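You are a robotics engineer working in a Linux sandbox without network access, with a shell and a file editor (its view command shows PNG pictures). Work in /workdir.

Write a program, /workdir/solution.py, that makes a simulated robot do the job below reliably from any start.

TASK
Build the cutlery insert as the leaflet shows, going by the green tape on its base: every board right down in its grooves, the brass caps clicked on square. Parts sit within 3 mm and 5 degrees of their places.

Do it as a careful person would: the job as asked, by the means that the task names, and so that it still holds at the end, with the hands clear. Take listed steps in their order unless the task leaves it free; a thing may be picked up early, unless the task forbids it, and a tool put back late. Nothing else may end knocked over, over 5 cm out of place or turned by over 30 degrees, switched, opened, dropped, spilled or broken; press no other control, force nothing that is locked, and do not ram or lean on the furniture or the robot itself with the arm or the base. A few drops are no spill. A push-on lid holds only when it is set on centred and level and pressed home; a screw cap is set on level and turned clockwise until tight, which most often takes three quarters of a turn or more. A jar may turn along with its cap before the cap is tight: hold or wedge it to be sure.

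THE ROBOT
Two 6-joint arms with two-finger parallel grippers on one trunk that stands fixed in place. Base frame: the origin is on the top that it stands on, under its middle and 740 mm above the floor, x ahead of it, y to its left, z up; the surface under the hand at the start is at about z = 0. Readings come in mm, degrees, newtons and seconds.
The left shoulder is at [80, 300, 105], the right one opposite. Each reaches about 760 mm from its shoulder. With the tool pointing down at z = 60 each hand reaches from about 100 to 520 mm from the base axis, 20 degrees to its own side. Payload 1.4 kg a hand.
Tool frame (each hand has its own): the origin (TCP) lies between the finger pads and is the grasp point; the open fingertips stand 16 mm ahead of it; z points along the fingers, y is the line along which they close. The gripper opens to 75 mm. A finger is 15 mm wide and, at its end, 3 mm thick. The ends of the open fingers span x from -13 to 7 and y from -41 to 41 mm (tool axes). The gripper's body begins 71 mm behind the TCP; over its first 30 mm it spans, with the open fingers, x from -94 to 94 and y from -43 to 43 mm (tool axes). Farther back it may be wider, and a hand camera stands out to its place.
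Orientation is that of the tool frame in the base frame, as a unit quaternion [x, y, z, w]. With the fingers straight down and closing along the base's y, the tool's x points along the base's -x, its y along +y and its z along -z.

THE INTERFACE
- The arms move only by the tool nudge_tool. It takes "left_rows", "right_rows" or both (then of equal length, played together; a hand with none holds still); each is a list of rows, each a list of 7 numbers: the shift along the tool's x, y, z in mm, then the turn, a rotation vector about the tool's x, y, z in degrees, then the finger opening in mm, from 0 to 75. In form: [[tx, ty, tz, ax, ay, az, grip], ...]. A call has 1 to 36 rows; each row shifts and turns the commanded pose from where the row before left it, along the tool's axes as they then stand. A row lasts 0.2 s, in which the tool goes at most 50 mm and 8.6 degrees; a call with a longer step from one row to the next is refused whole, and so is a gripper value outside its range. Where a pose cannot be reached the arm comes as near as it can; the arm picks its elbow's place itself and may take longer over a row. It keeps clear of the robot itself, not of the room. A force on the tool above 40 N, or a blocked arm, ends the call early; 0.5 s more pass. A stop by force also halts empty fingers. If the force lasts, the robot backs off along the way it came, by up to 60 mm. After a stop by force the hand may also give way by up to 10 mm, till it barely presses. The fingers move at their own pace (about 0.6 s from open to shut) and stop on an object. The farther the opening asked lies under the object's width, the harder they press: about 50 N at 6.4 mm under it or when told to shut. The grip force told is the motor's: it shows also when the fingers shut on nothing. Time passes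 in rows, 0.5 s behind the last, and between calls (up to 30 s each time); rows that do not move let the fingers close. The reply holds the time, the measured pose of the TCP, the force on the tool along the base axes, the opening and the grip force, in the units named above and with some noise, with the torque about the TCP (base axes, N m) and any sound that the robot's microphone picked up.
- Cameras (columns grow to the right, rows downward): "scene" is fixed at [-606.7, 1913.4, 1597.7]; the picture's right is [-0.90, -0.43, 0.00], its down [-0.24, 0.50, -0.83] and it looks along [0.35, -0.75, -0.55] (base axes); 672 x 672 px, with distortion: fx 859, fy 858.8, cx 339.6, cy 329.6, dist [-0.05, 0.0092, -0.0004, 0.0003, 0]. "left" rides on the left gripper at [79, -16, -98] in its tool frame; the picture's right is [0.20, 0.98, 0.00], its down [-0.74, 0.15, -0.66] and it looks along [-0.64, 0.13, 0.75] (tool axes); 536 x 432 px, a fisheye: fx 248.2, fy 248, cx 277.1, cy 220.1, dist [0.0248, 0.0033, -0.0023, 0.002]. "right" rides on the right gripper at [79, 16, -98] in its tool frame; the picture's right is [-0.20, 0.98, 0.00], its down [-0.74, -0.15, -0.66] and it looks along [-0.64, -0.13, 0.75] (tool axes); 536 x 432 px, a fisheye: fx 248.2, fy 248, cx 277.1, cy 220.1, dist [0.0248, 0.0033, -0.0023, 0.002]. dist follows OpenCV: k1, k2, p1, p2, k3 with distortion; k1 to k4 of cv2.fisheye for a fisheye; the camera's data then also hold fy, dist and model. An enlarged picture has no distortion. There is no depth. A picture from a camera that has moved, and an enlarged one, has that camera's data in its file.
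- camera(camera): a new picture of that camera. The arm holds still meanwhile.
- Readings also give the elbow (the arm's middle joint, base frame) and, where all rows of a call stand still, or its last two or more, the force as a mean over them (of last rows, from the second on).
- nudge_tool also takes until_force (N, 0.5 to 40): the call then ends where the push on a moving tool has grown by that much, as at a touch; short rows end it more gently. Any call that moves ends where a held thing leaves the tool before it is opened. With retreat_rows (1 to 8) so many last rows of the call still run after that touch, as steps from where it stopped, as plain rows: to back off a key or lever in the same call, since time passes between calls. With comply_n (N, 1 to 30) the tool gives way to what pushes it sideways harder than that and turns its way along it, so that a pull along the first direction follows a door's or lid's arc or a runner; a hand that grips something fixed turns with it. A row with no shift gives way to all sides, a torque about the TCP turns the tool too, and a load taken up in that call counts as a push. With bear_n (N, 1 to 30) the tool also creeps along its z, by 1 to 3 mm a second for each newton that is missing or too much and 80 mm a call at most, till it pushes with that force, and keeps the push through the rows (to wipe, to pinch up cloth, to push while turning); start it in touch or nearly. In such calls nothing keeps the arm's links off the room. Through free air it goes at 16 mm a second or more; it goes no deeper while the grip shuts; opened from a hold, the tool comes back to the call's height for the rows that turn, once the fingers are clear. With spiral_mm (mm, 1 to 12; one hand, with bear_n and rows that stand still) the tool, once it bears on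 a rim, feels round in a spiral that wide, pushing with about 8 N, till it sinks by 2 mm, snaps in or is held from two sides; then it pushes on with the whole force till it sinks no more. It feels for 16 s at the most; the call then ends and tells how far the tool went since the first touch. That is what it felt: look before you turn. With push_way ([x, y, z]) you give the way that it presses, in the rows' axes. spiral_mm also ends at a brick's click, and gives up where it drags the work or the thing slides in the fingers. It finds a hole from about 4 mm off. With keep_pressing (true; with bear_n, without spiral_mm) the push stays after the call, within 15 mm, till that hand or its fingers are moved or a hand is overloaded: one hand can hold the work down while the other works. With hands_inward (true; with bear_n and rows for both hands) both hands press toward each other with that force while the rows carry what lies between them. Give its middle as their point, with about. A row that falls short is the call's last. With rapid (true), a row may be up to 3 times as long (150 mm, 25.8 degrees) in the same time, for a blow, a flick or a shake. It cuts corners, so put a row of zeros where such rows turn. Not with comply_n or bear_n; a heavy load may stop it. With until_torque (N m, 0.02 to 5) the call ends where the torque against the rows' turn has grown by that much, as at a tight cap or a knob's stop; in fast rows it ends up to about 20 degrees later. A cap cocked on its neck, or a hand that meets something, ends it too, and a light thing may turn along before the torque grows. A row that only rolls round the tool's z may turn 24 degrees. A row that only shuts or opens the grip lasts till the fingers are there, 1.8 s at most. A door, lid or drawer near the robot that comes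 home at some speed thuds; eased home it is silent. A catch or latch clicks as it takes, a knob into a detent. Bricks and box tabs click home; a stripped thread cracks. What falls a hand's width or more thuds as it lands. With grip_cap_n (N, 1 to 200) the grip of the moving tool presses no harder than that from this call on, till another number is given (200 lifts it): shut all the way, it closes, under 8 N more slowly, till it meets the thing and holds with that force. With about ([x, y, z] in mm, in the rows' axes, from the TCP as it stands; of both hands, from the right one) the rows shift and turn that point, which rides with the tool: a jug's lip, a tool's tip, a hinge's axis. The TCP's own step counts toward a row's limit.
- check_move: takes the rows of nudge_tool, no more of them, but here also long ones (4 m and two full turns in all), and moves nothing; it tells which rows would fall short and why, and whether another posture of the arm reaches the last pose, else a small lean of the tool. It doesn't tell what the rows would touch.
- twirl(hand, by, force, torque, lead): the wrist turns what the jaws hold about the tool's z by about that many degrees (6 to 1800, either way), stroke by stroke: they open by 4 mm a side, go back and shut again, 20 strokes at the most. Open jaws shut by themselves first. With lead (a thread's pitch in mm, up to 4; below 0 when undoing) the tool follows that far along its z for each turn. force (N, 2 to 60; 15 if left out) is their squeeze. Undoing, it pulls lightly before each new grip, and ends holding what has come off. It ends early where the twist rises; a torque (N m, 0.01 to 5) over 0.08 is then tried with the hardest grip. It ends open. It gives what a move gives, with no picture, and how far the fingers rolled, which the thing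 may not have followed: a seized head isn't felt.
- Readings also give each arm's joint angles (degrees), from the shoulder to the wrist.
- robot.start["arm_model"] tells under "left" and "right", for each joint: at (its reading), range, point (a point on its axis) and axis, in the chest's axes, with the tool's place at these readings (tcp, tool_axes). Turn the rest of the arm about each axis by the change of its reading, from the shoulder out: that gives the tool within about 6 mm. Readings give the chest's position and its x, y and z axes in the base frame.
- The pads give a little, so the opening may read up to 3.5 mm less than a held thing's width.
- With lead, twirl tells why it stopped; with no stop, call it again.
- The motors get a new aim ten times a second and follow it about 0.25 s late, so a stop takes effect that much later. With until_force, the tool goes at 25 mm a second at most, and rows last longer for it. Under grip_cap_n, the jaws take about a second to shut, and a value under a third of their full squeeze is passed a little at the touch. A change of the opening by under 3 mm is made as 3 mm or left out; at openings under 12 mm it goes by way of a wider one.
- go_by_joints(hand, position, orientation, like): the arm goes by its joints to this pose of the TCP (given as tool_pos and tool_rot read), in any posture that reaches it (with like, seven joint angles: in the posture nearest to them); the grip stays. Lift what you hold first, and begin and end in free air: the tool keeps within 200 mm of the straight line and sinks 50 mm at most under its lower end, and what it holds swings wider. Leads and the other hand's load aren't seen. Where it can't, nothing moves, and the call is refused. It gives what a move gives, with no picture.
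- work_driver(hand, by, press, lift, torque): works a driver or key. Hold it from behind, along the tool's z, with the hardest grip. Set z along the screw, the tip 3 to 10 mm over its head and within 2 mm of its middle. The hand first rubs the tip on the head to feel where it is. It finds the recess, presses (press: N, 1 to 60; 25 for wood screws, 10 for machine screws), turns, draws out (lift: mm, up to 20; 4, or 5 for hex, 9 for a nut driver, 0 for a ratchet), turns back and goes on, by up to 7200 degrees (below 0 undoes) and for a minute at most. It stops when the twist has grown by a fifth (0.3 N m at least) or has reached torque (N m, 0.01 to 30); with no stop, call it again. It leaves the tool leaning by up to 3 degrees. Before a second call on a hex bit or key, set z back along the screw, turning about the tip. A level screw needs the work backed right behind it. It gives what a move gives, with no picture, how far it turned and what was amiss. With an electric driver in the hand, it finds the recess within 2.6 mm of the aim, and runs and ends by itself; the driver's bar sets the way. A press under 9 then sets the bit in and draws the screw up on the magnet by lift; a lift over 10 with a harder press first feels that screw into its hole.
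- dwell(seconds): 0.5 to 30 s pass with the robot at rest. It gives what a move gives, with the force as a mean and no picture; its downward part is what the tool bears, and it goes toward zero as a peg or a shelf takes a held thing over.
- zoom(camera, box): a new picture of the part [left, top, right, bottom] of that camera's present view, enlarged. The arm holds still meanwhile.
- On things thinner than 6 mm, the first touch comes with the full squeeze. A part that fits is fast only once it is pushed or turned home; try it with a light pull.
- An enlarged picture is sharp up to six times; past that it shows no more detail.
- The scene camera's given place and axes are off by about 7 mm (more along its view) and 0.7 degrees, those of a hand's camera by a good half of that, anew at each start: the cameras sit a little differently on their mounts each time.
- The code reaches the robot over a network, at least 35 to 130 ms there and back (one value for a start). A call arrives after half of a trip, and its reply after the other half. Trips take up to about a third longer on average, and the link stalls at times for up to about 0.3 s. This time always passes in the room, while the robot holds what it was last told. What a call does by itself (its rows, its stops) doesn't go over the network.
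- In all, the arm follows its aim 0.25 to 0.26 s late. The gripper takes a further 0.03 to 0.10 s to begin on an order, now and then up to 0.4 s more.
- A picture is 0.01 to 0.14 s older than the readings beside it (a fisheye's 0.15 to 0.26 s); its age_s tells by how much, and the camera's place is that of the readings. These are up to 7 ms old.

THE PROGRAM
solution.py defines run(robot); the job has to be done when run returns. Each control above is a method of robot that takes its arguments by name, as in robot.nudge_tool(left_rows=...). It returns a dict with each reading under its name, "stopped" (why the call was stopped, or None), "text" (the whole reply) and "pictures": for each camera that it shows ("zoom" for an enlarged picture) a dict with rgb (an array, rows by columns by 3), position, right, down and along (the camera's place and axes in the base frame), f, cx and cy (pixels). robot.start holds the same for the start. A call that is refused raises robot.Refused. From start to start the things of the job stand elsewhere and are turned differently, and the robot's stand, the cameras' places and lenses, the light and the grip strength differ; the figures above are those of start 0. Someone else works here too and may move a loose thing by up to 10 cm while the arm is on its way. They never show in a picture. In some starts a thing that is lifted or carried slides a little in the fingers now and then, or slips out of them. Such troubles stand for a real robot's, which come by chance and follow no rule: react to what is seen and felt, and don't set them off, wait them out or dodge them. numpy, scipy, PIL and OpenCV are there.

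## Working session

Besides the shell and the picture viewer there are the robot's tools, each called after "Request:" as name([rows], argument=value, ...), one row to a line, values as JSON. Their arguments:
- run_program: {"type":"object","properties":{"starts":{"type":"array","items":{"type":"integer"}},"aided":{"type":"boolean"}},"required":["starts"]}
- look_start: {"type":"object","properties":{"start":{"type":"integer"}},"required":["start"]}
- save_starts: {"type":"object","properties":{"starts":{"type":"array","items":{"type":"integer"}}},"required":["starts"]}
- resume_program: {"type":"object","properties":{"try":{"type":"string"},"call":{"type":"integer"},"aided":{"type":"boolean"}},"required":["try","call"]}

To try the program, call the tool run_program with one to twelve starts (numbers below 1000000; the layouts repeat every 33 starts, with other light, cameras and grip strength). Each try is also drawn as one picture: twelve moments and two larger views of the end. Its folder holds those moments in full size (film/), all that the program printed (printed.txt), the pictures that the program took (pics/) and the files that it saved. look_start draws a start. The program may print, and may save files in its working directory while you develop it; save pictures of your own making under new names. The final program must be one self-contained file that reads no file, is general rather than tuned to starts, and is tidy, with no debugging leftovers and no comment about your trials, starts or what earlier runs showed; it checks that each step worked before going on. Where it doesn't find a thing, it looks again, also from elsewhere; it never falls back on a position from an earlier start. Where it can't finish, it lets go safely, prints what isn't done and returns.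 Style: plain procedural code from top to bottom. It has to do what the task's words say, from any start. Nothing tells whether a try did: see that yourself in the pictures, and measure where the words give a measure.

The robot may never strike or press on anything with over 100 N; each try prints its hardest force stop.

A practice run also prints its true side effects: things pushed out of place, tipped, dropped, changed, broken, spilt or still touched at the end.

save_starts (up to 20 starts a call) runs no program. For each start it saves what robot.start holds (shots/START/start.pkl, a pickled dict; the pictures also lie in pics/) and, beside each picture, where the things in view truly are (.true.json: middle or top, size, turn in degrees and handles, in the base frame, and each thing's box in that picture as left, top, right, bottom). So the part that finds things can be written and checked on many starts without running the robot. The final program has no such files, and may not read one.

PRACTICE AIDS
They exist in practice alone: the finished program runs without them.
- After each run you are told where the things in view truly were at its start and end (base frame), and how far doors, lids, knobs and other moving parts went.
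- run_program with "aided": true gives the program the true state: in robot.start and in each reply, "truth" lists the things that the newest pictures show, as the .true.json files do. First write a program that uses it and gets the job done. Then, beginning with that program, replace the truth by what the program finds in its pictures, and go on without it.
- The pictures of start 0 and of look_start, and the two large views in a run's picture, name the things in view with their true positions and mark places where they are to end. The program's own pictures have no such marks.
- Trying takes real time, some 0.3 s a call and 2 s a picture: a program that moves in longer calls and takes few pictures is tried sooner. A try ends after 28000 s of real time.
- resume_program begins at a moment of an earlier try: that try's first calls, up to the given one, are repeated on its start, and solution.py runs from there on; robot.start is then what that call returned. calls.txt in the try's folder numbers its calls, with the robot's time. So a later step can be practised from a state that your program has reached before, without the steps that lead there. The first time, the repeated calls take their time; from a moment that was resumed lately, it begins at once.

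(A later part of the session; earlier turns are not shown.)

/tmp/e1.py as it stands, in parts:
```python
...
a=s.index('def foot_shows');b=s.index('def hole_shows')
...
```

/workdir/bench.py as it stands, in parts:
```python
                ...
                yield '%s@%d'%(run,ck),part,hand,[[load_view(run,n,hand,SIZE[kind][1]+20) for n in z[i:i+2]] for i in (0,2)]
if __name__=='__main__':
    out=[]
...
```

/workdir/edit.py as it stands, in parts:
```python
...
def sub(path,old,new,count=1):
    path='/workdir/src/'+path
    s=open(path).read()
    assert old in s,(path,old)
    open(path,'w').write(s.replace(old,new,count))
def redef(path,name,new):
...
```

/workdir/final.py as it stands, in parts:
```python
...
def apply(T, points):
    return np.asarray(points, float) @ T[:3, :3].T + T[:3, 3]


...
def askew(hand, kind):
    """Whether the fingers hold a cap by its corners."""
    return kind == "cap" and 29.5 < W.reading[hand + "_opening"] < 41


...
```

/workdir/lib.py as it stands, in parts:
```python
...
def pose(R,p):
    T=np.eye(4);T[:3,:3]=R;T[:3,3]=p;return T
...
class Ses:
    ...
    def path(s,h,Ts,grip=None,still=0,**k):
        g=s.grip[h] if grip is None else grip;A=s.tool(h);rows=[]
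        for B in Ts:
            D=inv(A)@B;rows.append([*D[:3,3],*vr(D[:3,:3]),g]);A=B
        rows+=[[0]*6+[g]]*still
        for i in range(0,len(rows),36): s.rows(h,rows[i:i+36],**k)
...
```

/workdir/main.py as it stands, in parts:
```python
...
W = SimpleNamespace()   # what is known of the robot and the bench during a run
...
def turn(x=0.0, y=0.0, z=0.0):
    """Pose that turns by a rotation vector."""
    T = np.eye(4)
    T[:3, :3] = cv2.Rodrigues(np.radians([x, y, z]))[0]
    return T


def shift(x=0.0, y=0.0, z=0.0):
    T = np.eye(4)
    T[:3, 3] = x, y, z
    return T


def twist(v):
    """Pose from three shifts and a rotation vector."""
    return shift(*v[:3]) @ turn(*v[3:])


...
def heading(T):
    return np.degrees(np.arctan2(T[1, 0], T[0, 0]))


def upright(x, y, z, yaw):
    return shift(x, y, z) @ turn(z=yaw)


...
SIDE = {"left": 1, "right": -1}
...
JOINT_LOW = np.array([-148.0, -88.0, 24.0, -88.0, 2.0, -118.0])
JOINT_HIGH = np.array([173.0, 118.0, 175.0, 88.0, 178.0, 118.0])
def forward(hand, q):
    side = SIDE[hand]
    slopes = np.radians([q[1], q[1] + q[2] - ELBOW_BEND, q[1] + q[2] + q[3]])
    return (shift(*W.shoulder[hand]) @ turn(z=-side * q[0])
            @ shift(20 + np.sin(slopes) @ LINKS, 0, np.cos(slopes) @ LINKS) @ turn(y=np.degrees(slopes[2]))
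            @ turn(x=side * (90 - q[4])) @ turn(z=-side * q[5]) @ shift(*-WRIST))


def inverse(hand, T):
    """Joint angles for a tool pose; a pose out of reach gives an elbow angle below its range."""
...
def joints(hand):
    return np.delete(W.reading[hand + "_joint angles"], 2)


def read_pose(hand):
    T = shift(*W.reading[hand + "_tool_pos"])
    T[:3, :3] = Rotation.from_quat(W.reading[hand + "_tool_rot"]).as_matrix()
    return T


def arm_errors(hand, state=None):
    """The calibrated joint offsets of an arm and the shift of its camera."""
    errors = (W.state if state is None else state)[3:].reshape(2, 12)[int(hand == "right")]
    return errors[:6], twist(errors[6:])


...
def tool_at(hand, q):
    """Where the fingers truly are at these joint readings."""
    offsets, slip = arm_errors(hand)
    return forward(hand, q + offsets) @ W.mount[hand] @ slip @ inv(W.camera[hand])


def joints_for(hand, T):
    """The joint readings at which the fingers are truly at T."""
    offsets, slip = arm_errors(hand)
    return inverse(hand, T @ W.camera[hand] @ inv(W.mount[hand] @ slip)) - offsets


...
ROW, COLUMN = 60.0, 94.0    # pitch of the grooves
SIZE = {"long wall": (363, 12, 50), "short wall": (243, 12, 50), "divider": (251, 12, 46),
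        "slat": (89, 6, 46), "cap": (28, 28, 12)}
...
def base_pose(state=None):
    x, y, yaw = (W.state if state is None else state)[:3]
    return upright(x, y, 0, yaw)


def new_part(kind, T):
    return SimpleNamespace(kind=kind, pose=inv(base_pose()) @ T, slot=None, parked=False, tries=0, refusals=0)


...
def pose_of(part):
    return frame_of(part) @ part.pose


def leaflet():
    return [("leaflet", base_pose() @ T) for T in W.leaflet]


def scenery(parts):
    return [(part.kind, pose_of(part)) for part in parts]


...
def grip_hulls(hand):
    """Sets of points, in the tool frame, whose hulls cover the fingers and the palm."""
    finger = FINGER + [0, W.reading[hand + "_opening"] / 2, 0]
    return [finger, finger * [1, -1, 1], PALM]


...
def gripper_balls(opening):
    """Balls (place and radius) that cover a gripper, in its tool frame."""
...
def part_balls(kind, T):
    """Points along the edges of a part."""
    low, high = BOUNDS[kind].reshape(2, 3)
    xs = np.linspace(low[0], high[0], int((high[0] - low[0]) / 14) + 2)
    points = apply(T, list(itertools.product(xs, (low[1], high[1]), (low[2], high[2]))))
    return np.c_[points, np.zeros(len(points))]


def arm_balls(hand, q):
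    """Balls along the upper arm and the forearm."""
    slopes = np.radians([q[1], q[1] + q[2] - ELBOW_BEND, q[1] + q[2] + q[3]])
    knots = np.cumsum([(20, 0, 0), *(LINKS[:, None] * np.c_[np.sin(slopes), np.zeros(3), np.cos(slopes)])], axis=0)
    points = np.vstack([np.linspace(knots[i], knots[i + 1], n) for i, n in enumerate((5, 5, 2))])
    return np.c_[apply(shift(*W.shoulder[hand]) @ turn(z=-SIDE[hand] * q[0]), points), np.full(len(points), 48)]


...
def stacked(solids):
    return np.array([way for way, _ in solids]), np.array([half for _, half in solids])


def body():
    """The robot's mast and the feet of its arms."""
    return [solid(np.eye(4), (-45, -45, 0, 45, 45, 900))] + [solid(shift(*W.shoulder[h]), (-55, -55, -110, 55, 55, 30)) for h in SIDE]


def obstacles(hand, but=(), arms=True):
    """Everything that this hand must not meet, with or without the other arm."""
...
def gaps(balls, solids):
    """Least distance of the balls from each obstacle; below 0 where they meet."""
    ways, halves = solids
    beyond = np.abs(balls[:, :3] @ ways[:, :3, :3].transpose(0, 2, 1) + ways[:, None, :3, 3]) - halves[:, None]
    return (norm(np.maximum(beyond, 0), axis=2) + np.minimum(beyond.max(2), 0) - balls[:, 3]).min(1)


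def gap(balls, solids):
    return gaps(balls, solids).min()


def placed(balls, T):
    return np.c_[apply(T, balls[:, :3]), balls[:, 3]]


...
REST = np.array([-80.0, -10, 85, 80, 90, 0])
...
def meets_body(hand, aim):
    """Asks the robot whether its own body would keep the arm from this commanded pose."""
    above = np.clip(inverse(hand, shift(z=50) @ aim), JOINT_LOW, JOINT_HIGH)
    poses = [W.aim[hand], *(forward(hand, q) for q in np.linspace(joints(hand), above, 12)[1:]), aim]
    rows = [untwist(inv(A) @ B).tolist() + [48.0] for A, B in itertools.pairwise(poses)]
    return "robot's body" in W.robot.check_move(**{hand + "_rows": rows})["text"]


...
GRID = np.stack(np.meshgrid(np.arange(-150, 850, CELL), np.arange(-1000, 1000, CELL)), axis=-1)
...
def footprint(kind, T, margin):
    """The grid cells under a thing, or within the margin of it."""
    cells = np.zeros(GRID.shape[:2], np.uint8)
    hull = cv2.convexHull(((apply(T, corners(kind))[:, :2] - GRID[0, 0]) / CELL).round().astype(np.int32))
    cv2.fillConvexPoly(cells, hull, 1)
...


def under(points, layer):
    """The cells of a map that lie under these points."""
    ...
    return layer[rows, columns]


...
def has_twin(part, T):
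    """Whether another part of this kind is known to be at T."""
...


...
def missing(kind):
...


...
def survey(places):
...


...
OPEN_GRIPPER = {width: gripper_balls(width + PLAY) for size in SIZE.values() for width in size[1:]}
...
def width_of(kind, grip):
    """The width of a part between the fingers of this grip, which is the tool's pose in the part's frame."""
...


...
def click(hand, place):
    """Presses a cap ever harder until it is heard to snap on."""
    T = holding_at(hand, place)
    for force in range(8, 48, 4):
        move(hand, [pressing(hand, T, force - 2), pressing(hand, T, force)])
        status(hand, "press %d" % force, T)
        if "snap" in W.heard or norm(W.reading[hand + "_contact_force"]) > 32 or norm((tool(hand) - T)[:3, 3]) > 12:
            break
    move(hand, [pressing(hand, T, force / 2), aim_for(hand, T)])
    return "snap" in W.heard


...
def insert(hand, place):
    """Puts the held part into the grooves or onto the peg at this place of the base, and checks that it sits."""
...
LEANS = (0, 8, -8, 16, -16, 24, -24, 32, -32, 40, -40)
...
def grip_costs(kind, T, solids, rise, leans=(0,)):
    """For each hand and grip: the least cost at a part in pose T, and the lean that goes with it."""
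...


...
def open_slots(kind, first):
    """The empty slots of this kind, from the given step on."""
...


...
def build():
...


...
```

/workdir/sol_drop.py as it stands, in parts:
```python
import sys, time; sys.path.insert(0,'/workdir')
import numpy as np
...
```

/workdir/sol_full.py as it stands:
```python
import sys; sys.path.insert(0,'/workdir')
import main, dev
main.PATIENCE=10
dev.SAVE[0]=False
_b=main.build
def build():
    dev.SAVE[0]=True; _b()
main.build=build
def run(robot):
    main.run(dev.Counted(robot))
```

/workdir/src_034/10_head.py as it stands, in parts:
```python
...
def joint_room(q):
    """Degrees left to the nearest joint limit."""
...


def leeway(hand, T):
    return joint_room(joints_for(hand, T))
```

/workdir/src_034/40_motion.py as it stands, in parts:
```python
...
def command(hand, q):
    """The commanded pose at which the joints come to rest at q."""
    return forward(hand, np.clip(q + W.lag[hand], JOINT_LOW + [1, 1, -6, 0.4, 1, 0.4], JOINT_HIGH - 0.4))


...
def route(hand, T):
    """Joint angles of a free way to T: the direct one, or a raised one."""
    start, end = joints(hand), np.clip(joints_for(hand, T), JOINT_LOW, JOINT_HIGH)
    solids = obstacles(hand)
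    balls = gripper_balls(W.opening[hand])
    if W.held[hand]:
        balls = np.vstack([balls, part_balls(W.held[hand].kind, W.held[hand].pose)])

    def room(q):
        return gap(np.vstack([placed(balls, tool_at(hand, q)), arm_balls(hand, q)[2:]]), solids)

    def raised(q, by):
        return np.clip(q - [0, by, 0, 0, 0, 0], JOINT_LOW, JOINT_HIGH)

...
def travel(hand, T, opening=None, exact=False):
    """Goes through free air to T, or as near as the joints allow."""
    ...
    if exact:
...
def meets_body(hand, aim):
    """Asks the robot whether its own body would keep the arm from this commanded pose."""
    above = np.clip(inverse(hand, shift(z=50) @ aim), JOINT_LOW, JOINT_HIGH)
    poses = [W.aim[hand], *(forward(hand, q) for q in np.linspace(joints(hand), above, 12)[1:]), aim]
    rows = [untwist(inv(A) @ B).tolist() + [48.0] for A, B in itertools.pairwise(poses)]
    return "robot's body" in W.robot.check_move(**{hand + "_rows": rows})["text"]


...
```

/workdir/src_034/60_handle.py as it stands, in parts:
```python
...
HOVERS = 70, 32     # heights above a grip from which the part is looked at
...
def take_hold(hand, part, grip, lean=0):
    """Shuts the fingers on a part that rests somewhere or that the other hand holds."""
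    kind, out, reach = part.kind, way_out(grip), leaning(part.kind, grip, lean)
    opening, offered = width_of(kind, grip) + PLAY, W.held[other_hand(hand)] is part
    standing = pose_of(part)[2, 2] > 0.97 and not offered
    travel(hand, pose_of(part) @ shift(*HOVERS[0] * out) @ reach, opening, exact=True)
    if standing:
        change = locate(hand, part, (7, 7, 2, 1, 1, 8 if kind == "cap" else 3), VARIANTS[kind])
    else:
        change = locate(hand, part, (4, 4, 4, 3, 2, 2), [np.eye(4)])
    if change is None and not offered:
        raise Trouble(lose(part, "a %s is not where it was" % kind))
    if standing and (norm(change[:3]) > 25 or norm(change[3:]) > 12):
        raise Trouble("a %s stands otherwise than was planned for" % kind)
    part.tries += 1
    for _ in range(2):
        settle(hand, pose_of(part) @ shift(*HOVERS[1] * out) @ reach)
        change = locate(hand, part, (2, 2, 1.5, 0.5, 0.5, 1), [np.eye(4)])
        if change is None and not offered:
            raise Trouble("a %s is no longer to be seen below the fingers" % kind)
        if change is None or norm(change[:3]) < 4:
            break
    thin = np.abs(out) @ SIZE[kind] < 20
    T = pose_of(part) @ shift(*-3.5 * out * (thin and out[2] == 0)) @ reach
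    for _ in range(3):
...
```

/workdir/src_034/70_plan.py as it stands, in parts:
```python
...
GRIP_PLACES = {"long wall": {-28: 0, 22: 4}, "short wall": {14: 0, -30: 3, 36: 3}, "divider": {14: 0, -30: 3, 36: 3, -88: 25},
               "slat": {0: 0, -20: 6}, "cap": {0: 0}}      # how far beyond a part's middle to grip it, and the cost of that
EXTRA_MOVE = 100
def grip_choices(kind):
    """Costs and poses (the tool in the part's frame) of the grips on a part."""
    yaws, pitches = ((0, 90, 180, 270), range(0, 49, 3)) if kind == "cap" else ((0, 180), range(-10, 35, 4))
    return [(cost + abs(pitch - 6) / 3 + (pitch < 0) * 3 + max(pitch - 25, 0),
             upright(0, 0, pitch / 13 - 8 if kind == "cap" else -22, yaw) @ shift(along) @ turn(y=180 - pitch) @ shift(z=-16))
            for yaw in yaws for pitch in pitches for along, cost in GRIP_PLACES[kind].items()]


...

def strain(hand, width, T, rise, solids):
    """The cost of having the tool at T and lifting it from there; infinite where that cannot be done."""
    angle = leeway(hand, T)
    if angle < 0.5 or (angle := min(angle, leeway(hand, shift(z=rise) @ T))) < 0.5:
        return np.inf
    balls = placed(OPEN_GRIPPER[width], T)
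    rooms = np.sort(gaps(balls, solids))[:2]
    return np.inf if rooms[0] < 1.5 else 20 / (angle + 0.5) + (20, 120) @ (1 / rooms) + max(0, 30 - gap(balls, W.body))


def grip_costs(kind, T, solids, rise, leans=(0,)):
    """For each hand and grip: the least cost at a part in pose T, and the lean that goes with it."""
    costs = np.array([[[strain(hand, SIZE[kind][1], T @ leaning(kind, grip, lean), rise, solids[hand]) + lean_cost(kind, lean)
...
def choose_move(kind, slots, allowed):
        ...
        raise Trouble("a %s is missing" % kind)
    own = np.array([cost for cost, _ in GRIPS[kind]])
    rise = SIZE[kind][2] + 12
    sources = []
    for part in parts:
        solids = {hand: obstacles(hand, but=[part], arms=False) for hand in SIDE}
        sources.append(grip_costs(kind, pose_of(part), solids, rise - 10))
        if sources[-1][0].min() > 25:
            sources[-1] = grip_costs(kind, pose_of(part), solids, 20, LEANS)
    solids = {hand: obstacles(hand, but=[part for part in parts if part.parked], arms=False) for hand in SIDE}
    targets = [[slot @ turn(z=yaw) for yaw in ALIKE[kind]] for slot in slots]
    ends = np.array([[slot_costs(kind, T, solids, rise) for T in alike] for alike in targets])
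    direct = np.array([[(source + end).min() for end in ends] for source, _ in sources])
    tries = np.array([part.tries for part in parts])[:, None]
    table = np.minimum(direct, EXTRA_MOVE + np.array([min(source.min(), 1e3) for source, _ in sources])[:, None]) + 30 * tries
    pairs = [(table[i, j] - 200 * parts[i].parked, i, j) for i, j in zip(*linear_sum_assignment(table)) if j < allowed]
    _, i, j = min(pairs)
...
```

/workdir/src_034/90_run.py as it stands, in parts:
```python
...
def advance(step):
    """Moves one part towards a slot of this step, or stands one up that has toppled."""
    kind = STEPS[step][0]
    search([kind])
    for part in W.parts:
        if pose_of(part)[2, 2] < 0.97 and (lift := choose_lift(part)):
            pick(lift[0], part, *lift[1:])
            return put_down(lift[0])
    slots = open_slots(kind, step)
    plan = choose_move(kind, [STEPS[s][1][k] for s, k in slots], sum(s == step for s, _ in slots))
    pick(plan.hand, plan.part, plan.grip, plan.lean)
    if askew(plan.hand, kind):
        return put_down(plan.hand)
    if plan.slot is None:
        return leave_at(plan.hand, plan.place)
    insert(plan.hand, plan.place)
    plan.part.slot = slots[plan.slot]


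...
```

```bash
cd /workdir; cat > dry.py <<'E'
"""kinematic dry run of the whole job, without pictures"""
import sys; sys.path.insert(0,'/workdir')
import main as M,pickle,numpy as np,dev,os,time,copy,json,glob,io,contextlib
from main import *
dev.SAVE[0]=False
KIND={v:k for k,v in dev.NAME.items()}
DUMPS=['031_start17','031_start7','032_start19','032_start9','033_start0','033_start14']
class Refused(Exception): pass
class Fake:
    Refused=Refused
    def __init__(s): s.pose={};s.open={h:75. for h in SIDE};s.t=0;s.worst=(99,'')
    def reading(s,text=''):
        r={'t':s.t,'stopped':None,'text':text+' heard: snap'}
        for h in SIDE:
            q=inverse(h,s.pose[h]);r[h+'_joint angles']=np.insert(q,2,0)
            r[h+'_tool_pos']=s.pose[h][:3,3];r[h+'_tool_rot']=Rotation.from_matrix(s.pose[h][:3,:3]).as_quat()
            r[h+'_opening']=s.open[h];r[h+'_contact_force']=np.zeros(3)
        return r
    def nudge_tool(s,**k):
        for h in SIDE:
            for row in k.get(h+'_rows',[]):
                s.pose[h]=s.pose[h]@twist(row[:6]);s.t+=0.2
                if row[6]>0: s.open[h]=row[6]
                elif s.open[h]>s.width+1: s.open[h]=s.width-0.7
        return s.reading()
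    def go_by_joints(s,hand,position,orientation):
        T=shift(*position);T[:3,:3]=Rotation.from_quat(orientation).as_matrix();s.pose[hand]=T;return s.reading()
    def check_move(s,**k): return {'text':''}
M.locate=lambda *a:np.zeros(6)
M.shoot=lambda *a:None
M.see_held=lambda *a:None
def look_over(hand,part): return []
M.look_over=look_over
M.see_part=lambda part,v,s,T:SimpleNamespace(pose=T,quality=1.)
_take=M.take_hold
def take(hand,part,grip,lean=0):
    W.robot.width=width_of(part.kind,grip);OUT.append(part.kind[:2]+hand[0].upper()+(str(lean) if lean else ''));_take(hand,part,grip,lean)
M.take_hold=take
_leave=M.leave_at
def leave(hand,place): OUT[-1]+='*';_leave(hand,place)
M.leave_at=leave
M.print=lambda *a:OUT.append('<%s>'%a[0])
M.search=lambda kinds:None
M.PATIENCE=8
OUT=[]
def layout(s):
    seen={}
    for f in glob.glob('/workdir/shots/%d/pics/*.true.json'%s):
        d=json.load(open(f))
        for t in (d if isinstance(d,list) else d.get('things',[])): seen[(t['name'],tuple(t['centre']))]=t
    return [t for t in seen.values() if t['name'] in KIND]
def prepare(s,seed):
    rng=np.random.default_rng(seed*100+s)
    V,TR,Wd=pickle.load(open('/workdir/runs/%s/dump/survey.pkl'%DUMPS[rng.integers(6)],'rb'))
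    vars(W).clear();vars(W).update(Wd);W.body=stacked(body());W.jammed={};dev.old();W.chance=np.random.default_rng(0);W.mishaps=0
    things=layout(s)
    d=[t['centre'][1]+345 for t in things if 'slat' in t['name']][0]
    W.state[:3]=340+rng.normal(0,8),50+d+rng.normal(0,8),rng.normal(0,1.2)
    F=base_pose()@shift(-340,-50-d)
    W.parts=[]
    for t in things:
        k=KIND[t['name']];x,y,z=t['centre']
        W.parts.append(new_part(k,F@upright(x,y,z+SIZE[k][2]/2,t['yaw']+180*(('wall' in k) and rng.random()<.3))))
    for k,ys,x in (('long wall',(312,355),365),('short wall',(398,441),320)):
        for y in ys:
            T=F@upright(x,y+d,54,0)
            if missing(k) and not has_twin(SimpleNamespace(kind=k),T): W.parts.append(new_part(k,T))
    W.fixtures=W.fixtures[:2]+[(inv(base_pose())@shift(800),(0,-2000,0,500,2000,1500))]
    W.bench=(GRID[...,0]>0)&(GRID[...,0]<780)&(np.abs(GRID[...,1]-d)<680)
    def free():
        b=W.bench&~footprint('base',base_pose(),28)&~footprint(*leaflet()[0],30)
        for k,T in scenery(W.parts): b&=~footprint(k,T,25)
        for h in SIDE: b&=norm(GRID-W.shoulder[h][:2],axis=2)>100
        return b&(norm(GRID,axis=2)>70)
    while missing('cap')>0:
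        b=ndimage.binary_erosion(free(),iterations=14)
        p=np.array([rng.uniform(300,660),d-rng.uniform(150,520)])
        if under(p[None],b)[0] and norm(p-(80,-300))<600 or under(p[None],b)[0] and norm(p-(80,300))<600: W.parts.append(new_part('cap',upright(*p,12,rng.uniform(0,90))))
    W.bare=free()
    W.robot=Fake()
    for h in SIDE: W.robot.pose[h]=W.aim[h]=forward(h,REST);W.lag[h]=np.zeros(6);W.opening[h]=75.;W.held[h]=None
    W.reading=W.robot.reading()
if __name__=='__main__':
    seed=int(sys.argv[1]);os.makedirs('/tmp/o/d%d'%seed,exist_ok=True);os.chdir('/tmp/o/d%d'%seed);open('log.txt','w')
    for s in map(int,sys.argv[2:]):
        prepare(s,seed);OUT.clear();t=time.time();dev.LOG('LAYOUT',s)
        try: M.build();end='ok'
        except Trouble as e: end='FAIL %s'%[np.round([*pose_of(p)[:2,3],heading(pose_of(p))]).tolist() for p in W.parts if not p.slot and p.kind==[k for k in SIZE if open_slots(k,0)][0]]
        import re
        print(s,end,'%.0fs'%(time.time()-t),re.sub(r'(<[^>]*>)( \S+ \1)+',r'\1+++',' '.join(OUT)),flush=True)
E
(python dry.py 1 5 10 1 4 > /tmp/d1.txt 2>&1 &  python dry.py 2 5 6 12 19 > /tmp/d2.txt 2>&1; wait); cat /tmp/d1.txt /tmp/d2.txt | cut -c1-400
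```

```text
5 FAIL [[105.0, -34.0, 89.0]] 8s loL loL shL shL diR diL diL <there is no room for the left hand where it is to go>+++
10 ok 37s loL loL* loL shL shL* shL diL diR diR slR slR slR slR* slL slR slR slR caR caR caL caL
1 ok 43s loL loL shL shL* shL diL diR diL-8 slR slR slR slR* slL slR slR slR caR caL caL caR
4 FAIL [[490.0, -420.0, -60.0]] 44s loL loL shL shL* shL diL diR diL slR slR <there is no room for the right hand where it is to go>* slL slR slL slR slR slR caR caL caL caR <there is no room for the right hand where it is to go>* caR <there is no room for the right hand where it is to go>* caR <there is no room for the right hand where it is to go>* caR <there is no room for the right hand where 
5 ok 28s loL loL shL shL diR diL diL slR slR slR slR* slL slR slR slR caL caR caR caL
6 ok 65s loL loL shL shL diL diL diL slL slL slL slL slR slR slR caR caL caR caL-32
12 ok 32s loL loL shL shL diL diR diL slR slL slR slL slR slR slR caL caL caR caR
19 ok 49s loL loL shL shL diL diR diL slL slL slL slR slR slR slL caL caR caL caL-40
```

```bash
cd /workdir; cat > /tmp/dd.py <<'E'
import sys; sys.path.insert(0,'/workdir')
import dry,main as M,os,numpy as np
from main import *
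os.chdir('/tmp/o')
_r=M.route;n=[0]
def route(hand,T):
    try: return _r(hand,T)
    except Trouble as t:
        q0=joints_for(hand,T);q=np.clip(q0,JOINT_LOW,JOINT_HIGH);sol=obstacles(hand)
        sets={'grip':placed(gripper_balls(W.opening[hand]),tool_at(hand,q)),'arm':arm_balls(hand,q)[2:]}
        if W.held[hand]: sets['part']=placed(part_balls(W.held[hand].kind,W.held[hand].pose),tool_at(hand,q))
        print(t,'q',q0,'T',T[:3,3],T[:3,2],W.opening[hand])
        for k,b in sets.items():
            g=gaps(b,sol);i=g.argmin();j=np.argmin([gap(b[m:m+1],(sol[0][i:i+1],sol[1][i:i+1])) for m in range(len(b))])
            print('  ',k,round(g.min(),1),'solid',inv(sol[0][i])[:3,3],sol[1][i],'ball',j,b[j])
        n[0]+=1
        if n[0]>=int(sys.argv[3]): sys.exit()
        raise
M.route=route
dry.prepare(int(sys.argv[2]),int(sys.argv[1]));M.build()
E
python /tmp/dd.py 1 5 1 & python /tmp/dd.py 1 4 2; wait
```

```text
(no output)
```

```bash
cd /workdir; sed -i 's/^from main import \*/from main import *\nfrom builtins import print/' /tmp/dd.py; python /tmp/dd.py 1 5 1 & python /tmp/dd.py 1 4 2; wait
```

```text
there is no room for the left hand where it is to go q [84.29 30.98 66.87 77.06 88.87 -9.24] T [104.22 -69.26 109.99] [-0.   -0.03 -1.  ] 32.0
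   grip 21.7 solid [  0.   0. 450.] [ 45.  45. 450.] ball 25 [ 60.38 -60.37 197.76   0.  ]
   arm -5.1 solid [  0.   0. 450.] [ 45.  45. 450.] ball 5 [ 87.9   20.13 344.44  48.  ]
there is no room for the right hand where it is to go q [ 50.02  59.44  16.59  82.84  73.21 -44.27] T [404.47  90.99 116.91] [ 0.    0.44 -0.9 ] 0.0
   grip 24.5 solid [344.46  51.02  31.  ] [125.5   6.   23. ] ball 35 [393.27  78.67  65.56   0.  ]
   arm 19.7 solid [  59.9 -300.2   65. ] [55. 55. 70.] ball 0 [ 145.79 -197.78  172.12   48.  ]
   part -4.6 solid [344.46  51.02  31.  ] [125.5   6.   23. ] ball 24 [385.59  49.63  48.47   0.  ]
there is no room for the right hand where it is to go q [ 77.44  65.93  12.7   53.09  78.71 -14.7 ] T [216.52 320.81 126.4 ] [ 0.    0.74 -0.67] 0.0
   grip -5.5 solid [216.48 145.05  33.  ] [181.5   6.   25. ] ball 55 [216.04 287.54  48.84   0.  ]
   arm 23.7 solid [  0.   0. 450.] [ 45.  45. 450.] ball 2 [116.66 -45.41 212.68  48.  ]
   part -1.6 solid [216.48 145.05  33.  ] [181.5   6.   25. ] ball 12 [220.9  314.18  30.52   0.  ]
```

```bash
cd /workdir; ls runs/029*/ ; cat runs/029*/solution.py | head -50; cat /tmp/s3.py | head -40
```

```text
calls.txt
film
film.png
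pics
printed.txt
self.pkl
solution.py
import sys; sys.path.insert(0,'/workdir')
import main,pickle,cv2
from main import *
import dev
def run(robot):
    setup(robot); rng=np.random.default_rng(1); out=[]
    h='left'
    for hand in SIDE:
        travel(hand,rest_pose(hand)); anchor(hand,rest_pose(hand))
    anchor(h,forward(h,np.array([0,0,85,80,90,0])))
    n=0
    while n<1300:
        if n<700:
            r,a=rng.uniform(70,230),rng.uniform(-100,90)
            T=dev.pointing(60+r*np.cos(np.radians(a)),300+r*np.sin(np.radians(a)),rng.uniform(-10,130),a+rng.uniform(-118,118),rng.uniform(-15,30),rng.uniform(-8,8))
        elif n<1000:
            T=dev.pointing(rng.uniform(-50,260),rng.uniform(-120,200),rng.uniform(0,160),rng.uniform(-180,180),rng.uniform(-15,40),rng.uniform(-8,8))
        else:
            T=forward(h,rng.uniform([-120,-40,30,-88,5,-118],[100,70,160,88,175,118]))
            if T[2,3]<20: continue
        q=inverse(h,T)
        if min((q-JOINT_LOW).min(),(JOINT_HIGH-q).min())<1: continue
        n+=1
        r=robot.check_move(left_rows=[untwist(inv(W.aim[h])@T).tolist()+[48.]])
        out.append((q,T,r['text']))
        if n<3: print(r.keys(),r['text'])
    pickle.dump(out,open('self.pkl','wb'))
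import sys; sys.path.insert(0,'/workdir')
import main,pickle,re,numpy as np,dev,cv2,os,time
from main import *
os.chdir('/tmp/o')
vars(W).update(pickle.load(open('/workdir/runs/024_start3/ck/0895.pkl','rb')))
S={h:obstacles(h,arms=False) for h in SIDE}
for dx in (0,-20):
  for slot in STEPS[5][1][2:3]:
    t=time.time();c=slot_costs('cap',shift(dx)@base_pose()@slot,S,24);print(time.time()-t)
    for h in range(2):
        for g in np.argsort(c[h])[:40:3]:
            if np.isfinite(c[h,g]):
                hand=list(SIDE)[h];T=shift(dx)@base_pose()@slot@GRIPS['cap'][g][1];q=pressing_joints(hand,T,26)
                print(dx,hand,g//17*90,g%17*3,'%.0f'%c[h,g],q.round(),'room %.0f -> %.0f'%(gap(placed(OPEN_GRIPPER[28],T),stacked(body())),gap(placed(OPEN_GRIPPER[28],tool_at(hand,q)),stacked(body()))))
```

```bash
cd /workdir; cat > /tmp/s4.py <<'E'
import sys; sys.path.insert(0,'/workdir')
import main,pickle,re,numpy as np,dev,os,glob,collections
from main import *
os.chdir('/tmp/o')
vars(W).update(pickle.load(open('/workdir/runs/024_start3/ck/0895.pkl','rb')))
D=pickle.load(open(glob.glob('/workdir/runs/029*/self.pkl')[0],'rb'))
print(collections.Counter(re.sub(r'[-\d.]+','#',t)[:170] for _,_,t in D).most_common(6))
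mast=stacked(body()[:1]);feet=stacked(body()[1:])
rows=[]
for q,T,t in D:
    b=placed(OPEN_GRIPPER[28],T);a=arm_balls('left',q)[2:]
    rad=lambda b:(np.hypot(b[:,0],b[:,1])-b[:,3]).min()
    if gap(b,feet)>40: rows.append((rad(a),rad(b),"robot's body" in t,gap(a,mast),gap(b,mast)))
rows=np.array(rows)
for col,oth,name in ((0,1,'arm'),(1,0,'grip')):
    for lo in range(-20,80,8):
        m=(rows[:,col]>=lo)&(rows[:,col]<lo+8)&(rows[:,oth]>rows[:,col]+10)
        print(name,lo,m.sum(),int(rows[m,2].sum()))
E
python /tmp/s4.py; python - <<'E'
import cv2
a=cv2.imread('/workdir/runs/034_start38/pics/000_scene.png');cv2.imwrite('/tmp/m.png',cv2.resize(a[380:672,200:500],None,fx=2,fy=2))
E
```

```text
[('every row is in reach', 801), ("left hand would fall short: row # (row #: the arm would meet the robot's body; short by # mm and # degrees; no clear posture reaches the last pose from here; it does with", 175), ("left hand would fall short: row # (row #: the arm would meet the robot's body; short by # mm and # degrees; no clear posture reaches the last pose from here)", 153), ('left hand would fall short: row # (row #: joint # at its end (# is at the shoulder); short by # mm and # degrees; another posture of the arm reaches the last pose)', 100), ("left hand would fall short: row # (row #: the arm would meet the robot's body; short by # mm and # degrees; another posture of the arm reaches the last pose)", 26), ('left hand would fall short: row # (row #: joint # at its end (# is at the shoulder); short by # mm and # degrees; no clear posture reaches the last pose from here)', 25)]
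arm -20 9 7
arm -12 4 4
arm -4 4 2
arm 4 5 2
arm 12 6 1
arm 20 1 0
arm 28 2 0
arm 36 4 0
arm 44 3 0
arm 52 0 0
arm 60 1 0
arm 68 1 0
arm 76 3 0
grip -20 2 1
grip -12 6 4
grip -4 12 6
grip 4 5 1
grip 12 12 3
grip 20 6 1
grip 28 10 2
grip 36 9 1
grip 44 13 0
grip 52 5 0
grip 60 5 0
grip 68 9 0
grip 76 7 0
```

```bash
cd /workdir; cat > /tmp/e1.py <<'E'
from edit import *
sub('10_head.py','''def leeway(hand, T):''','''def limited(q, low=JOINT_LOW, high=JOINT_HIGH):
    """Joint angles within their limits. An arm that cannot stretch so far keeps its direction."""
    return np.clip(q + max(low[2] - q[2], 0) * np.array([0, -0.49, 1, -0.51, 0, 0]), low, high)


def leeway(hand, T):''')
sub('40_motion.py','np.clip(q + W.lag[hand], JOINT_LOW +','limited(q + W.lag[hand], JOINT_LOW +')
sub('40_motion.py','np.clip(joints_for(hand, T), JOINT_LOW, JOINT_HIGH)','limited(joints_for(hand, T))')
sub('40_motion.py','np.clip(q - [0, by, 0, 0, 0, 0], JOINT_LOW, JOINT_HIGH)','limited(q - [0, by, 0, 0, 0, 0])')
sub('40_motion.py','np.clip(inverse(hand, shift(z=50) @ aim), JOINT_LOW, JOINT_HIGH)','limited(inverse(hand, shift(z=50) @ aim))')
redef('70_plan.py','strain','''
def strain(hand, width, T, rise, solids):
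    """The cost of having the tool at T and lifting it from there; infinite where that cannot be done."""
    q = joints_for(hand, T)
    if joint_room(q) < 0.5 or (angle := min(joint_room(q), leeway(hand, shift(z=rise) @ T))) < 0.5:
        return np.inf
    balls = placed(OPEN_GRIPPER[width], T)
    rooms = np.sort(gaps(balls, solids))[:2]
    if rooms[0] < 1.5 or (elbow_room := gap(arm_balls(hand, q)[2:], solids)) < -2:
        return np.inf
    return 20 / (angle + 0.5) + (20, 120) @ (1 / rooms) + max(0, 30 - gap(balls, W.body)) + 2 * max(0, 8 - elbow_room)
''')
sub('60_handle.py','''    part.tries += 1
''','')
sub('60_handle.py','''    travel(hand, pose_of(part) @ shift(*HOVERS[0] * out) @ reach, opening, exact=True)
''','''    part.tries += 1
    travel(hand, pose_of(part) @ shift(*HOVERS[0] * out) @ reach, opening, exact=True)
''')
E
python /tmp/e1.py; sh build.sh; (timeout 570 python dry.py 1 5 4 0 1 2 3 6 7 8 9 > /tmp/d1.txt 2>&1 &  timeout 570 python dry.py 1 10 11 12 13 14 15 16 17 18 19 > /tmp/d2.txt 2>&1; wait); cat /tmp/d1.txt /tmp/d2.txt | cut -c1-400
```

```text
5 ok 25s loL loL shL shL diL diR diR slR slR slR slR* slL slR slR slR caL caR caR caL
4 ok 39s loL loL shL shL* shL diL diR diL slR slR slL slL slR slR slR caR caL caL caR
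0 ok 54s loR loL shL* shR shL* shR diR diR diL slR slR slR slR slR slR slR caL caL caR caR-40
1 ok 35s loL loL shL shL* shL diL diR diL-8 slR slR slR slR* slL slR slR slR caR caL caL caR
2 ok 30s loL loL shL shL* shL diL diR diR slR slR slR slR* slL slR slR slR caR caL caR caL
3 ok 25s loL loL shL shL diL diL diR slR slL slR slL slR slR slR caR caL caL caR
6 ok 58s loL loL shL shL* shL diL diL diL slL slL slL slL slR slR slR caR caL caR caL-32
7 ok 27s loL loR shL shL* shR diR diR diL slR slR slR slR slR slR slR caL caR caL caR
8 ok 27s loL loL shL shL* shR diL diR diR slR slR slR slR slR slR slR caL caL caR caR <no free way for the right hand>* caR
9 ok 31s loR loR shL shR diR diR diL slR slR slR slR slR slR slR caR caR caL caL
10 ok 33s loL loL* loL shL shL* shL diL diR diR slR slR slR slR* slL slR slR slR caR caR caL caL
11 ok 36s loL loL* loR shL shL* shR diL diR diR slR slR slR slR slR slR slR caL caL caR caR
12 ok 24s loL loL shL shL diL diL diR slR slR slL slL slR slR slR caR caL caR caL
13 ok 30s loL loL* loR shL shL* shR diL diR diR slR slR slR slR slR slR slR caL caR caL caR
14 ok 36s loL loL* loR shL* shL shL* shR diL diR diR slR slR slR slR slR slR slR caL caR caR caL
15 ok 33s loR loR shR shR diR diR diL* diR slR slR slR slR slR slR slR caL caR caL caR
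16 ok 36s loL loL* loR shL* shL shL* shR diL diR diR slR slR slR slR slR slR slR caL caR caL caR
17 ok 47s loR loR shR shL diR diR-16 diL24 slR slR slR slR slR slR slR caL caR caL caR
18 ok 43s loL loL* loR shL shL* shR diL diR diR-16 slR slR slR slR slR slR slR caR caL caR caL
19 FAIL [[646.0, 642.0, 160.0]] 240s loL loL shL shL* shL diL diL8 diR slL slL slL slL slR slR slR caR caL caL <neither hand can bring a cap to its place> <neither hand can bring a cap to its place> <neither hand can bring a cap to its place> <neither hand can bring a cap to its place> <neither hand can bring a cap to its place> <neither hand can bring a cap to its place> <neither hand can bring a
```

```bash
cd /workdir; cat > /tmp/dd2.py <<'E'
import sys; sys.path.insert(0,'/workdir')
import dry,main as M,os,numpy as np
from main import *
from builtins import print
os.chdir('/tmp/o')
dry.prepare(19,1)
print(W.state[:3],arm_errors('left')[0])
W.parts=[]
sol={h:obstacles(h,arms=False) for h in SIDE}
for r in (640,660,680,700,720):
    out=[]
    for off in (0,15,30,45):
        a=33
        T=upright(60+r*np.cos(np.radians(a)),300+r*np.sin(np.radians(a)),12,a+off)
        c,l=grip_costs('cap',T,sol,20,LEANS)
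        g=c[0].argmin()
        out.append('%.0f p%d l%d'%(c[0,g],g%17*3,l[0,g]))
    print(r,out)
for pitch in (40,48,54,60,66):
  for sign in (1,-1):
    for r in range(760,600,-4):
        T=upright(60+r*np.cos(np.radians(a)),300+r*np.sin(np.radians(a)),12,a+90-sign*90)@upright(0,0,pitch/13-8,0)@turn(y=180-sign*pitch)@shift(z=-16)
        if leeway('left',T)>1: print(pitch,sign,r,joints_for('left',T),'low',placed(OPEN_GRIPPER[28],T)[:,2].min().round(1),gap(placed(OPEN_GRIPPER[28],T),sol['left']).round(1));break
print(W.robot and 0, pickle.load(open('/workdir/shots/0/start.pkl','rb'))['arm_model']['left']['range'] if (pickle:=__import__('pickle')) else 0)
E
python /tmp/dd2.py
```

```text
[354.35 243.34  -0.28] [-0.81  0.09  0.95  0.47  0.35 -0.16]
640 ['7 p45 l0', '8 p45 l0', '13 p48 l0', '87 p45 l32']
660 ['8 p48 l0', '10 p48 l0', '88 p48 l-40', '88 p48 l40']
680 ['inf p0 l0', 'inf p0 l0', 'inf p0 l0', 'inf p0 l0']
700 ['inf p0 l0', 'inf p0 l0', 'inf p0 l0', 'inf p0 l0']
720 ['inf p0 l0', 'inf p0 l0', 'inf p0 l0', 'inf p0 l0']
40 1 644 [-32.34  68.86  26.62  43.61  89.35  -0.06] low 3.9 3.9
48 1 676 [-32.34  69.07  30.6   31.42  89.34  -0.04] low 4.0 3.3
54 1 700 [-32.34  71.1   30.45  23.53  89.33  -0.03] low 4.1 -11.9
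60 1 724 [-32.34  75.17  26.66  17.26  89.32  -0.01] low -5.2 -27.2
66 1 740 [-32.33  75.25  31.26   6.58  89.32  -0.  ] low -20.4 -42.4
0 [[-148.0, 173.0], [-88.0, 118.0], [0.0, 0.0], [2.0, 175.0], [-88.0, 88.0], [2.0, 178.0], [-118.0, 118.0]]
```

```bash
cd /workdir; cat > /tmp/dd3.py <<'E'
import sys; sys.path.insert(0,'/workdir')
import main as M,os,numpy as np,glob,pickle,dev
from main import *
os.chdir('/tmp/o')
for run in sorted(glob.glob('/workdir/runs/*/ck')):
    f=sorted(glob.glob(run+'/*.pkl'))[0]
    d=pickle.load(open(f,'rb'));vars(W).update(d)
    try:
        caps=[pose_of(p)[:2,3] for p in W.parts if p.kind=='cap']
        print(run.split('/')[3],W.state[:3],[(*np.round(c).astype(int).tolist(),int(min(norm(c-W.shoulder[h][:2]) for h in SIDE))) for c in caps])
    except Exception as e: print(run,e)
E
python /tmp/dd3.py
```

```text
012_start2 [334.58  52.02   0.42] [(610, 408, 560), (422, 538, 432)]
017_start2 [333.88  52.05   0.52] [(619, -209, 566), (605, 412, 556), (518, -213, 465), (191, -170, 185)]
017_start7 [334.79 -98.62   0.3 ] [(620, 196, 569), (494, 294, 433), (560, -418, 513), (639, -363, 582)]
021_start2 [334.89  51.1    0.29] [(523, -217, 470), (620, -210, 566), (609, 411, 560), (416, 542, 430)]
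021_start3 [340.65 160.46   1.99] [(562, -148, 524), (649, -134, 611), (581, 553, 579), (545, 631, 586)]
022_start0 [ 341.86 -162.58   -3.28] [(655, 142, 616), (529, 231, 474), (554, -479, 525), (590, -542, 582)]
023_start2 [334.85  51.65   0.38] [(524, -216, 471), (620, -209, 567), (609, 412, 560), (415, 543, 430)]
024_start3 [339.2  162.65   2.27] [(572, -148, 534), (578, 556, 578), (541, 642, 590), (652, -130, 616)]
024_start6 [335.71 255.98   1.4 ] [(557, -86, 541), (329, 4, 399), (298, 728, 489), (570, 569, 576)]
028_start3 [337.31 160.9    1.82] [(568, -151, 529), (580, 552, 577), (543, 639, 590), (648, -134, 610)]
030_start3 [337.31 160.9    1.82] [(568, -151, 529), (580, 552, 577), (543, 639, 590), (648, -134, 610)]
031_start17 [ 334.71 -259.41   -2.3 ] [(499, 119, 474), (531, 191, 483), (478, -538, 480), (637, -550, 628)]
031_start7 [334.46 -98.4    0.61] [(494, 297, 433), (561, -418, 514), (615, 195, 565), (637, -364, 580)]
032_start19 [336.78 254.89   0.62] [(593, -71, 580), (500, 17, 522), (552, 683, 623), (621, 658, 665)]
032_start9 [ 335.1  -260.09   -2.23] [(477, -541, 481), (644, 26, 645), (661, 135, 623), (358, -522, 371)]
033_start0 [ 341.26 -165.55   -3.63] [(669, 139, 629), (531, 228, 476), (549, -482, 522), (584, -545, 578)]
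033_start14 [329.62 -58.58  -1.13] [(537, -459, 502), (502, 395, 452), (655, 196, 604), (598, -365, 541)]
```

```bash
cd /workdir; cat > /tmp/e1.py <<'E'
from edit import *
sub('70_plan.py','''"slat": {0: 0, -20: 6}, "cap": {0: 0}}      # how far''','''"slat": {0: 0, -20: 6}, "cap": {0: 0, -7: 60}}      # how far''')
sub('70_plan.py','''for along, cost in GRIP_PLACES[kind].items()]''','''for along, cost in GRIP_PLACES[kind].items()
            if kind != "cap" or along == 0 or pitch > 45]''')
sub('70_plan.py','sources[-1] = grip_costs(kind, pose_of(part), solids, 20, LEANS)','sources[-1] = grip_costs(kind, pose_of(part), solids, 10, LEANS)')
sub('90_run.py','''    if askew(plan.hand, kind):
''','''    if askew(plan.hand, kind) or kind == "cap" and norm(apply(plan.grip, (0, 0, 16))[:2]) > 5:
''')
E
python /tmp/e1.py; sh build.sh; sed -i 's/g%17\*3/g%18*3/' /tmp/dd2.py; sed -i 's/(640,660,680,700,720)/(660,670,680,685,690)/; s/sol,20,LEANS/sol,10,LEANS/' /tmp/dd2.py; python /tmp/dd2.py | head -6 & python dry.py 1 19; wait
```

```text
[354.35 243.34  -0.28] [-0.81  0.09  0.95  0.47  0.35 -0.16]
660 ['8 p51 l0', '9 p51 l0', '16 p51 l0', '88 p51 l32']
670 ['8 p51 l0', '10 p51 l0', '88 p51 l-40', '89 p51 l40']
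680 ['10 p51 l0', '90 p51 l-16', '91 p51 l-32', 'inf p0 l0']
685 ['inf p0 l0', 'inf p0 l0', 'inf p0 l0', 'inf p0 l0']
690 ['inf p0 l0', 'inf p0 l0', 'inf p0 l0', 'inf p0 l0']
19 ok 68s loL loL shL shL* shL diL diL8 diR slL slL slL slL slR slR slR caR caL caL caL-40* caL
```

```bash
cd /workdir; cp sol_full.py solution.py; mkdir -p /tmp/dryenv; cp main.py dev.py dry.py /tmp/dryenv/; sed -i "s#sys.path.insert(0,'/workdir')#sys.path.insert(0,'/tmp/dryenv')#" /tmp/dryenv/dry.py; (cd /tmp/dryenv; nohup sh -c 'for s in 2 3 4; do nice -n 19 python dry.py $s 0 1 2 3 4 5 6 7 8 9 10 11 12 13 14 15 16 17 18 19 > /tmp/dry$s.txt 2>&1; done' >/dev/null 2>&1 &)
```

```text
(no output)
```

Request:
run_program(starts=[38,43], aided=true)

```text
start 38: the program ran to its end; ended at 1616 s after 878 calls; force stops 0; side effects: none; picture: runs/035_start38/film.png
truly, at the start (base frame, mm): long oak wall middle [365.0, 312.0, 29.0], turned 0.0 degrees; short oak wall middle [320.0, 398.0, 29.0], turned 0.0 degrees; long oak wall middle [365.0, 355.0, 29.0], turned 0.0 degrees; short oak wall middle [320.0, 441.0, 29.0], turned 0.0 degrees; walnut divider middle [413.0, 559.0, 23.0], turned -31.0 degrees; walnut divider middle [95.0, -50.0, 23.0], turned 89.0 degrees; walnut divider middle [370.0, -474.0, 23.0], turned 6.0 degrees; beech slat middle [210.0, -345.0, 27.0], turned -90.0 degrees; beech slat middle [254.0, -345.0, 27.0], turned -90.0 degrees; beech slat middle [298.0, -345.0, 27.0], turned -90.0 degrees; beech slat middle [342.0, -345.0, 27.0], turned -90.0 degrees; beech slat middle [386.0, -345.0, 27.0], turned -90.0 degrees; beech slat middle [430.0, -345.0, 27.0], turned -90.0 degrees; beech slat middle [474.0, -345.0, 27.0], turned -90.0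 degrees; brass corner cap middle [499.0, 456.0, 6.0], turned 72.0 degrees; brass corner cap middle [639.0, 412.0, 6.0], turned -144.0 degrees
truly, at the end (base frame, mm): long oak wall middle [468.0, 50.0, 33.0], turned 90.0 degrees; short oak wall middle [340.0, 238.0, 33.0], turned -180.0 degrees; long oak wall middle [212.0, 50.0, 33.0], turned -90.0 degrees; short oak wall middle [340.0, -138.0, 33.0], turned 0.0 degrees; walnut divider middle [340.0, 50.0, 31.0], turned 180.0 degrees; walnut divider middle [340.0, 144.0, 31.0], turned 180.0 degrees; walnut divider middle [340.0, -44.0, 31.0], turned 0.0 degrees; beech slat middle [280.0, -91.0, 31.0], turned 90.0 degrees; beech slat middle [400.0, -91.0, 31.0], turned 90.0 degrees; beech slat middle [400.0, 97.0, 31.0], turned 90.0 degrees; beech slat middle [340.0, -90.0, 31.0], turned 90.0 degrees; beech slat middle [280.0, 3.0, 31.0], turned 90.0 degrees; beech slat middle [400.0, 3.0, 31.0], turned 90.0 degrees; beech slat middle [400.0, 192.0, 31.0], turned 90.0 degrees; brass corner cap middle [212.0, 238.0, 65.0], turned -90.0 degrees; brass corner cap middle [639.0, 412.0, 6.0], turned -144.0 degrees
a cap is no longer to be seen below the fingers
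a cap is no longer to be seen below the fingers
stopped in row 5 (left hand): the arm was blocked (hand on something outside); the commanded pose is now the measured one
neither hand can bring a cap to its place
neither hand can bring a cap to its place
neither hand can bring a cap to its place
stopped in row 5 (left hand): the arm was blocked; the commanded pose is now the measured one
neither hand can bring a cap to its place
neither hand can bring a cap to its place
neither hand can bring a cap to its place
neither hand can bring a cap to its place
giving up
not fitted: 2 x cap

start 43: the program ran to its end; ended at 1504 s after 845 calls; force stops 0; side effects: none; picture: runs/035_start43/film.png
truly, at the start (base frame, mm): long oak wall middle [365.0, 312.0, 29.0], turned 0.0 degrees; short oak wall middle [320.0, 398.0, 29.0], turned 0.0 degrees; long oak wall middle [365.0, 355.0, 29.0], turned 0.0 degrees; short oak wall middle [320.0, 441.0, 29.0], turned 0.0 degrees; walnut divider middle [265.0, 554.0, 23.0], turned -9.0 degrees; walnut divider middle [285.0, -212.0, 27.0], turned 179.0 degrees; walnut divider middle [226.0, -176.0, 23.0], turned -178.0 degrees; beech slat middle [210.0, -345.0, 27.0], turned -90.0 degrees; beech slat middle [254.0, -345.0, 27.0], turned -90.0 degrees; beech slat middle [298.0, -345.0, 27.0], turned -90.0 degrees; beech slat middle [342.0, -345.0, 27.0], turned -90.0 degrees; beech slat middle [386.0, -345.0, 27.0], turned -90.0 degrees; beech slat middle [430.0, -345.0, 27.0], turned -90.0 degrees; beech slat middle [474.0, -345.0, 27.0], turned -90.0 degrees; brass corner cap middle [572.0, 399.0, 6.0], turned -17.0 degrees; brass corner cap middle [579.0, 495.0, 6.0], turned 75.0 degrees
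truly, at the end (base frame, mm): long oak wall middle [212.0, 50.0, 33.0], turned -90.0 degrees; short oak wall middle [340.0, 238.0, 33.0], turned 180.0 degrees; long oak wall middle [468.0, 50.0, 33.0], turned 90.0 degrees; short oak wall middle [340.0, -138.0, 33.0], turned 0.0 degrees; walnut divider middle [339.0, 144.0, 31.0], turned 0.0 degrees; walnut divider middle [339.0, 50.0, 31.0], turned -180.0 degrees; walnut divider middle [339.0, -45.0, 31.0], turned -180.0 degrees; beech slat middle [191.0, -213.0, 3.0], turned 100.0 degrees; beech slat middle [399.0, 191.0, 31.0], turned 90.0 degrees; beech slat middle [399.0, 3.0, 31.0], turned 90.0 degrees; beech slat middle [342.0, -345.0, 27.0], turned -90.0 degrees; beech slat middle [279.0, 3.0, 31.0], turned 90.0 degrees; beech slat middle [430.0, -345.0, 27.0], turned -90.0 degrees; beech slat middle [399.0, 97.0, 31.0], turned 90.0 degrees; brass corner cap middle [572.0, 399.0, 6.0], turned -17.0 degrees; brass corner cap middle [579.0, 495.0, 6.0], turned 75.0 degrees
stopped in row 5 (left hand): the held thing left the tool; the commanded pose is now the measured one
stopped in row 8 (right hand): the held thing left the tool; the commanded pose is now the measured one
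the fingers did not get down beside a slat
the fingers did not get down beside a slat
the fingers did not get down beside a slat
the fingers did not get down beside a slat
the fingers did not get down beside a slat
the fingers did not get down beside a slat
the fingers did not get down beside a slat
the fingers did not get down beside a slat
the fingers did not get down beside a slat
giving up
not fitted: 3 x slat, 4 x cap
```

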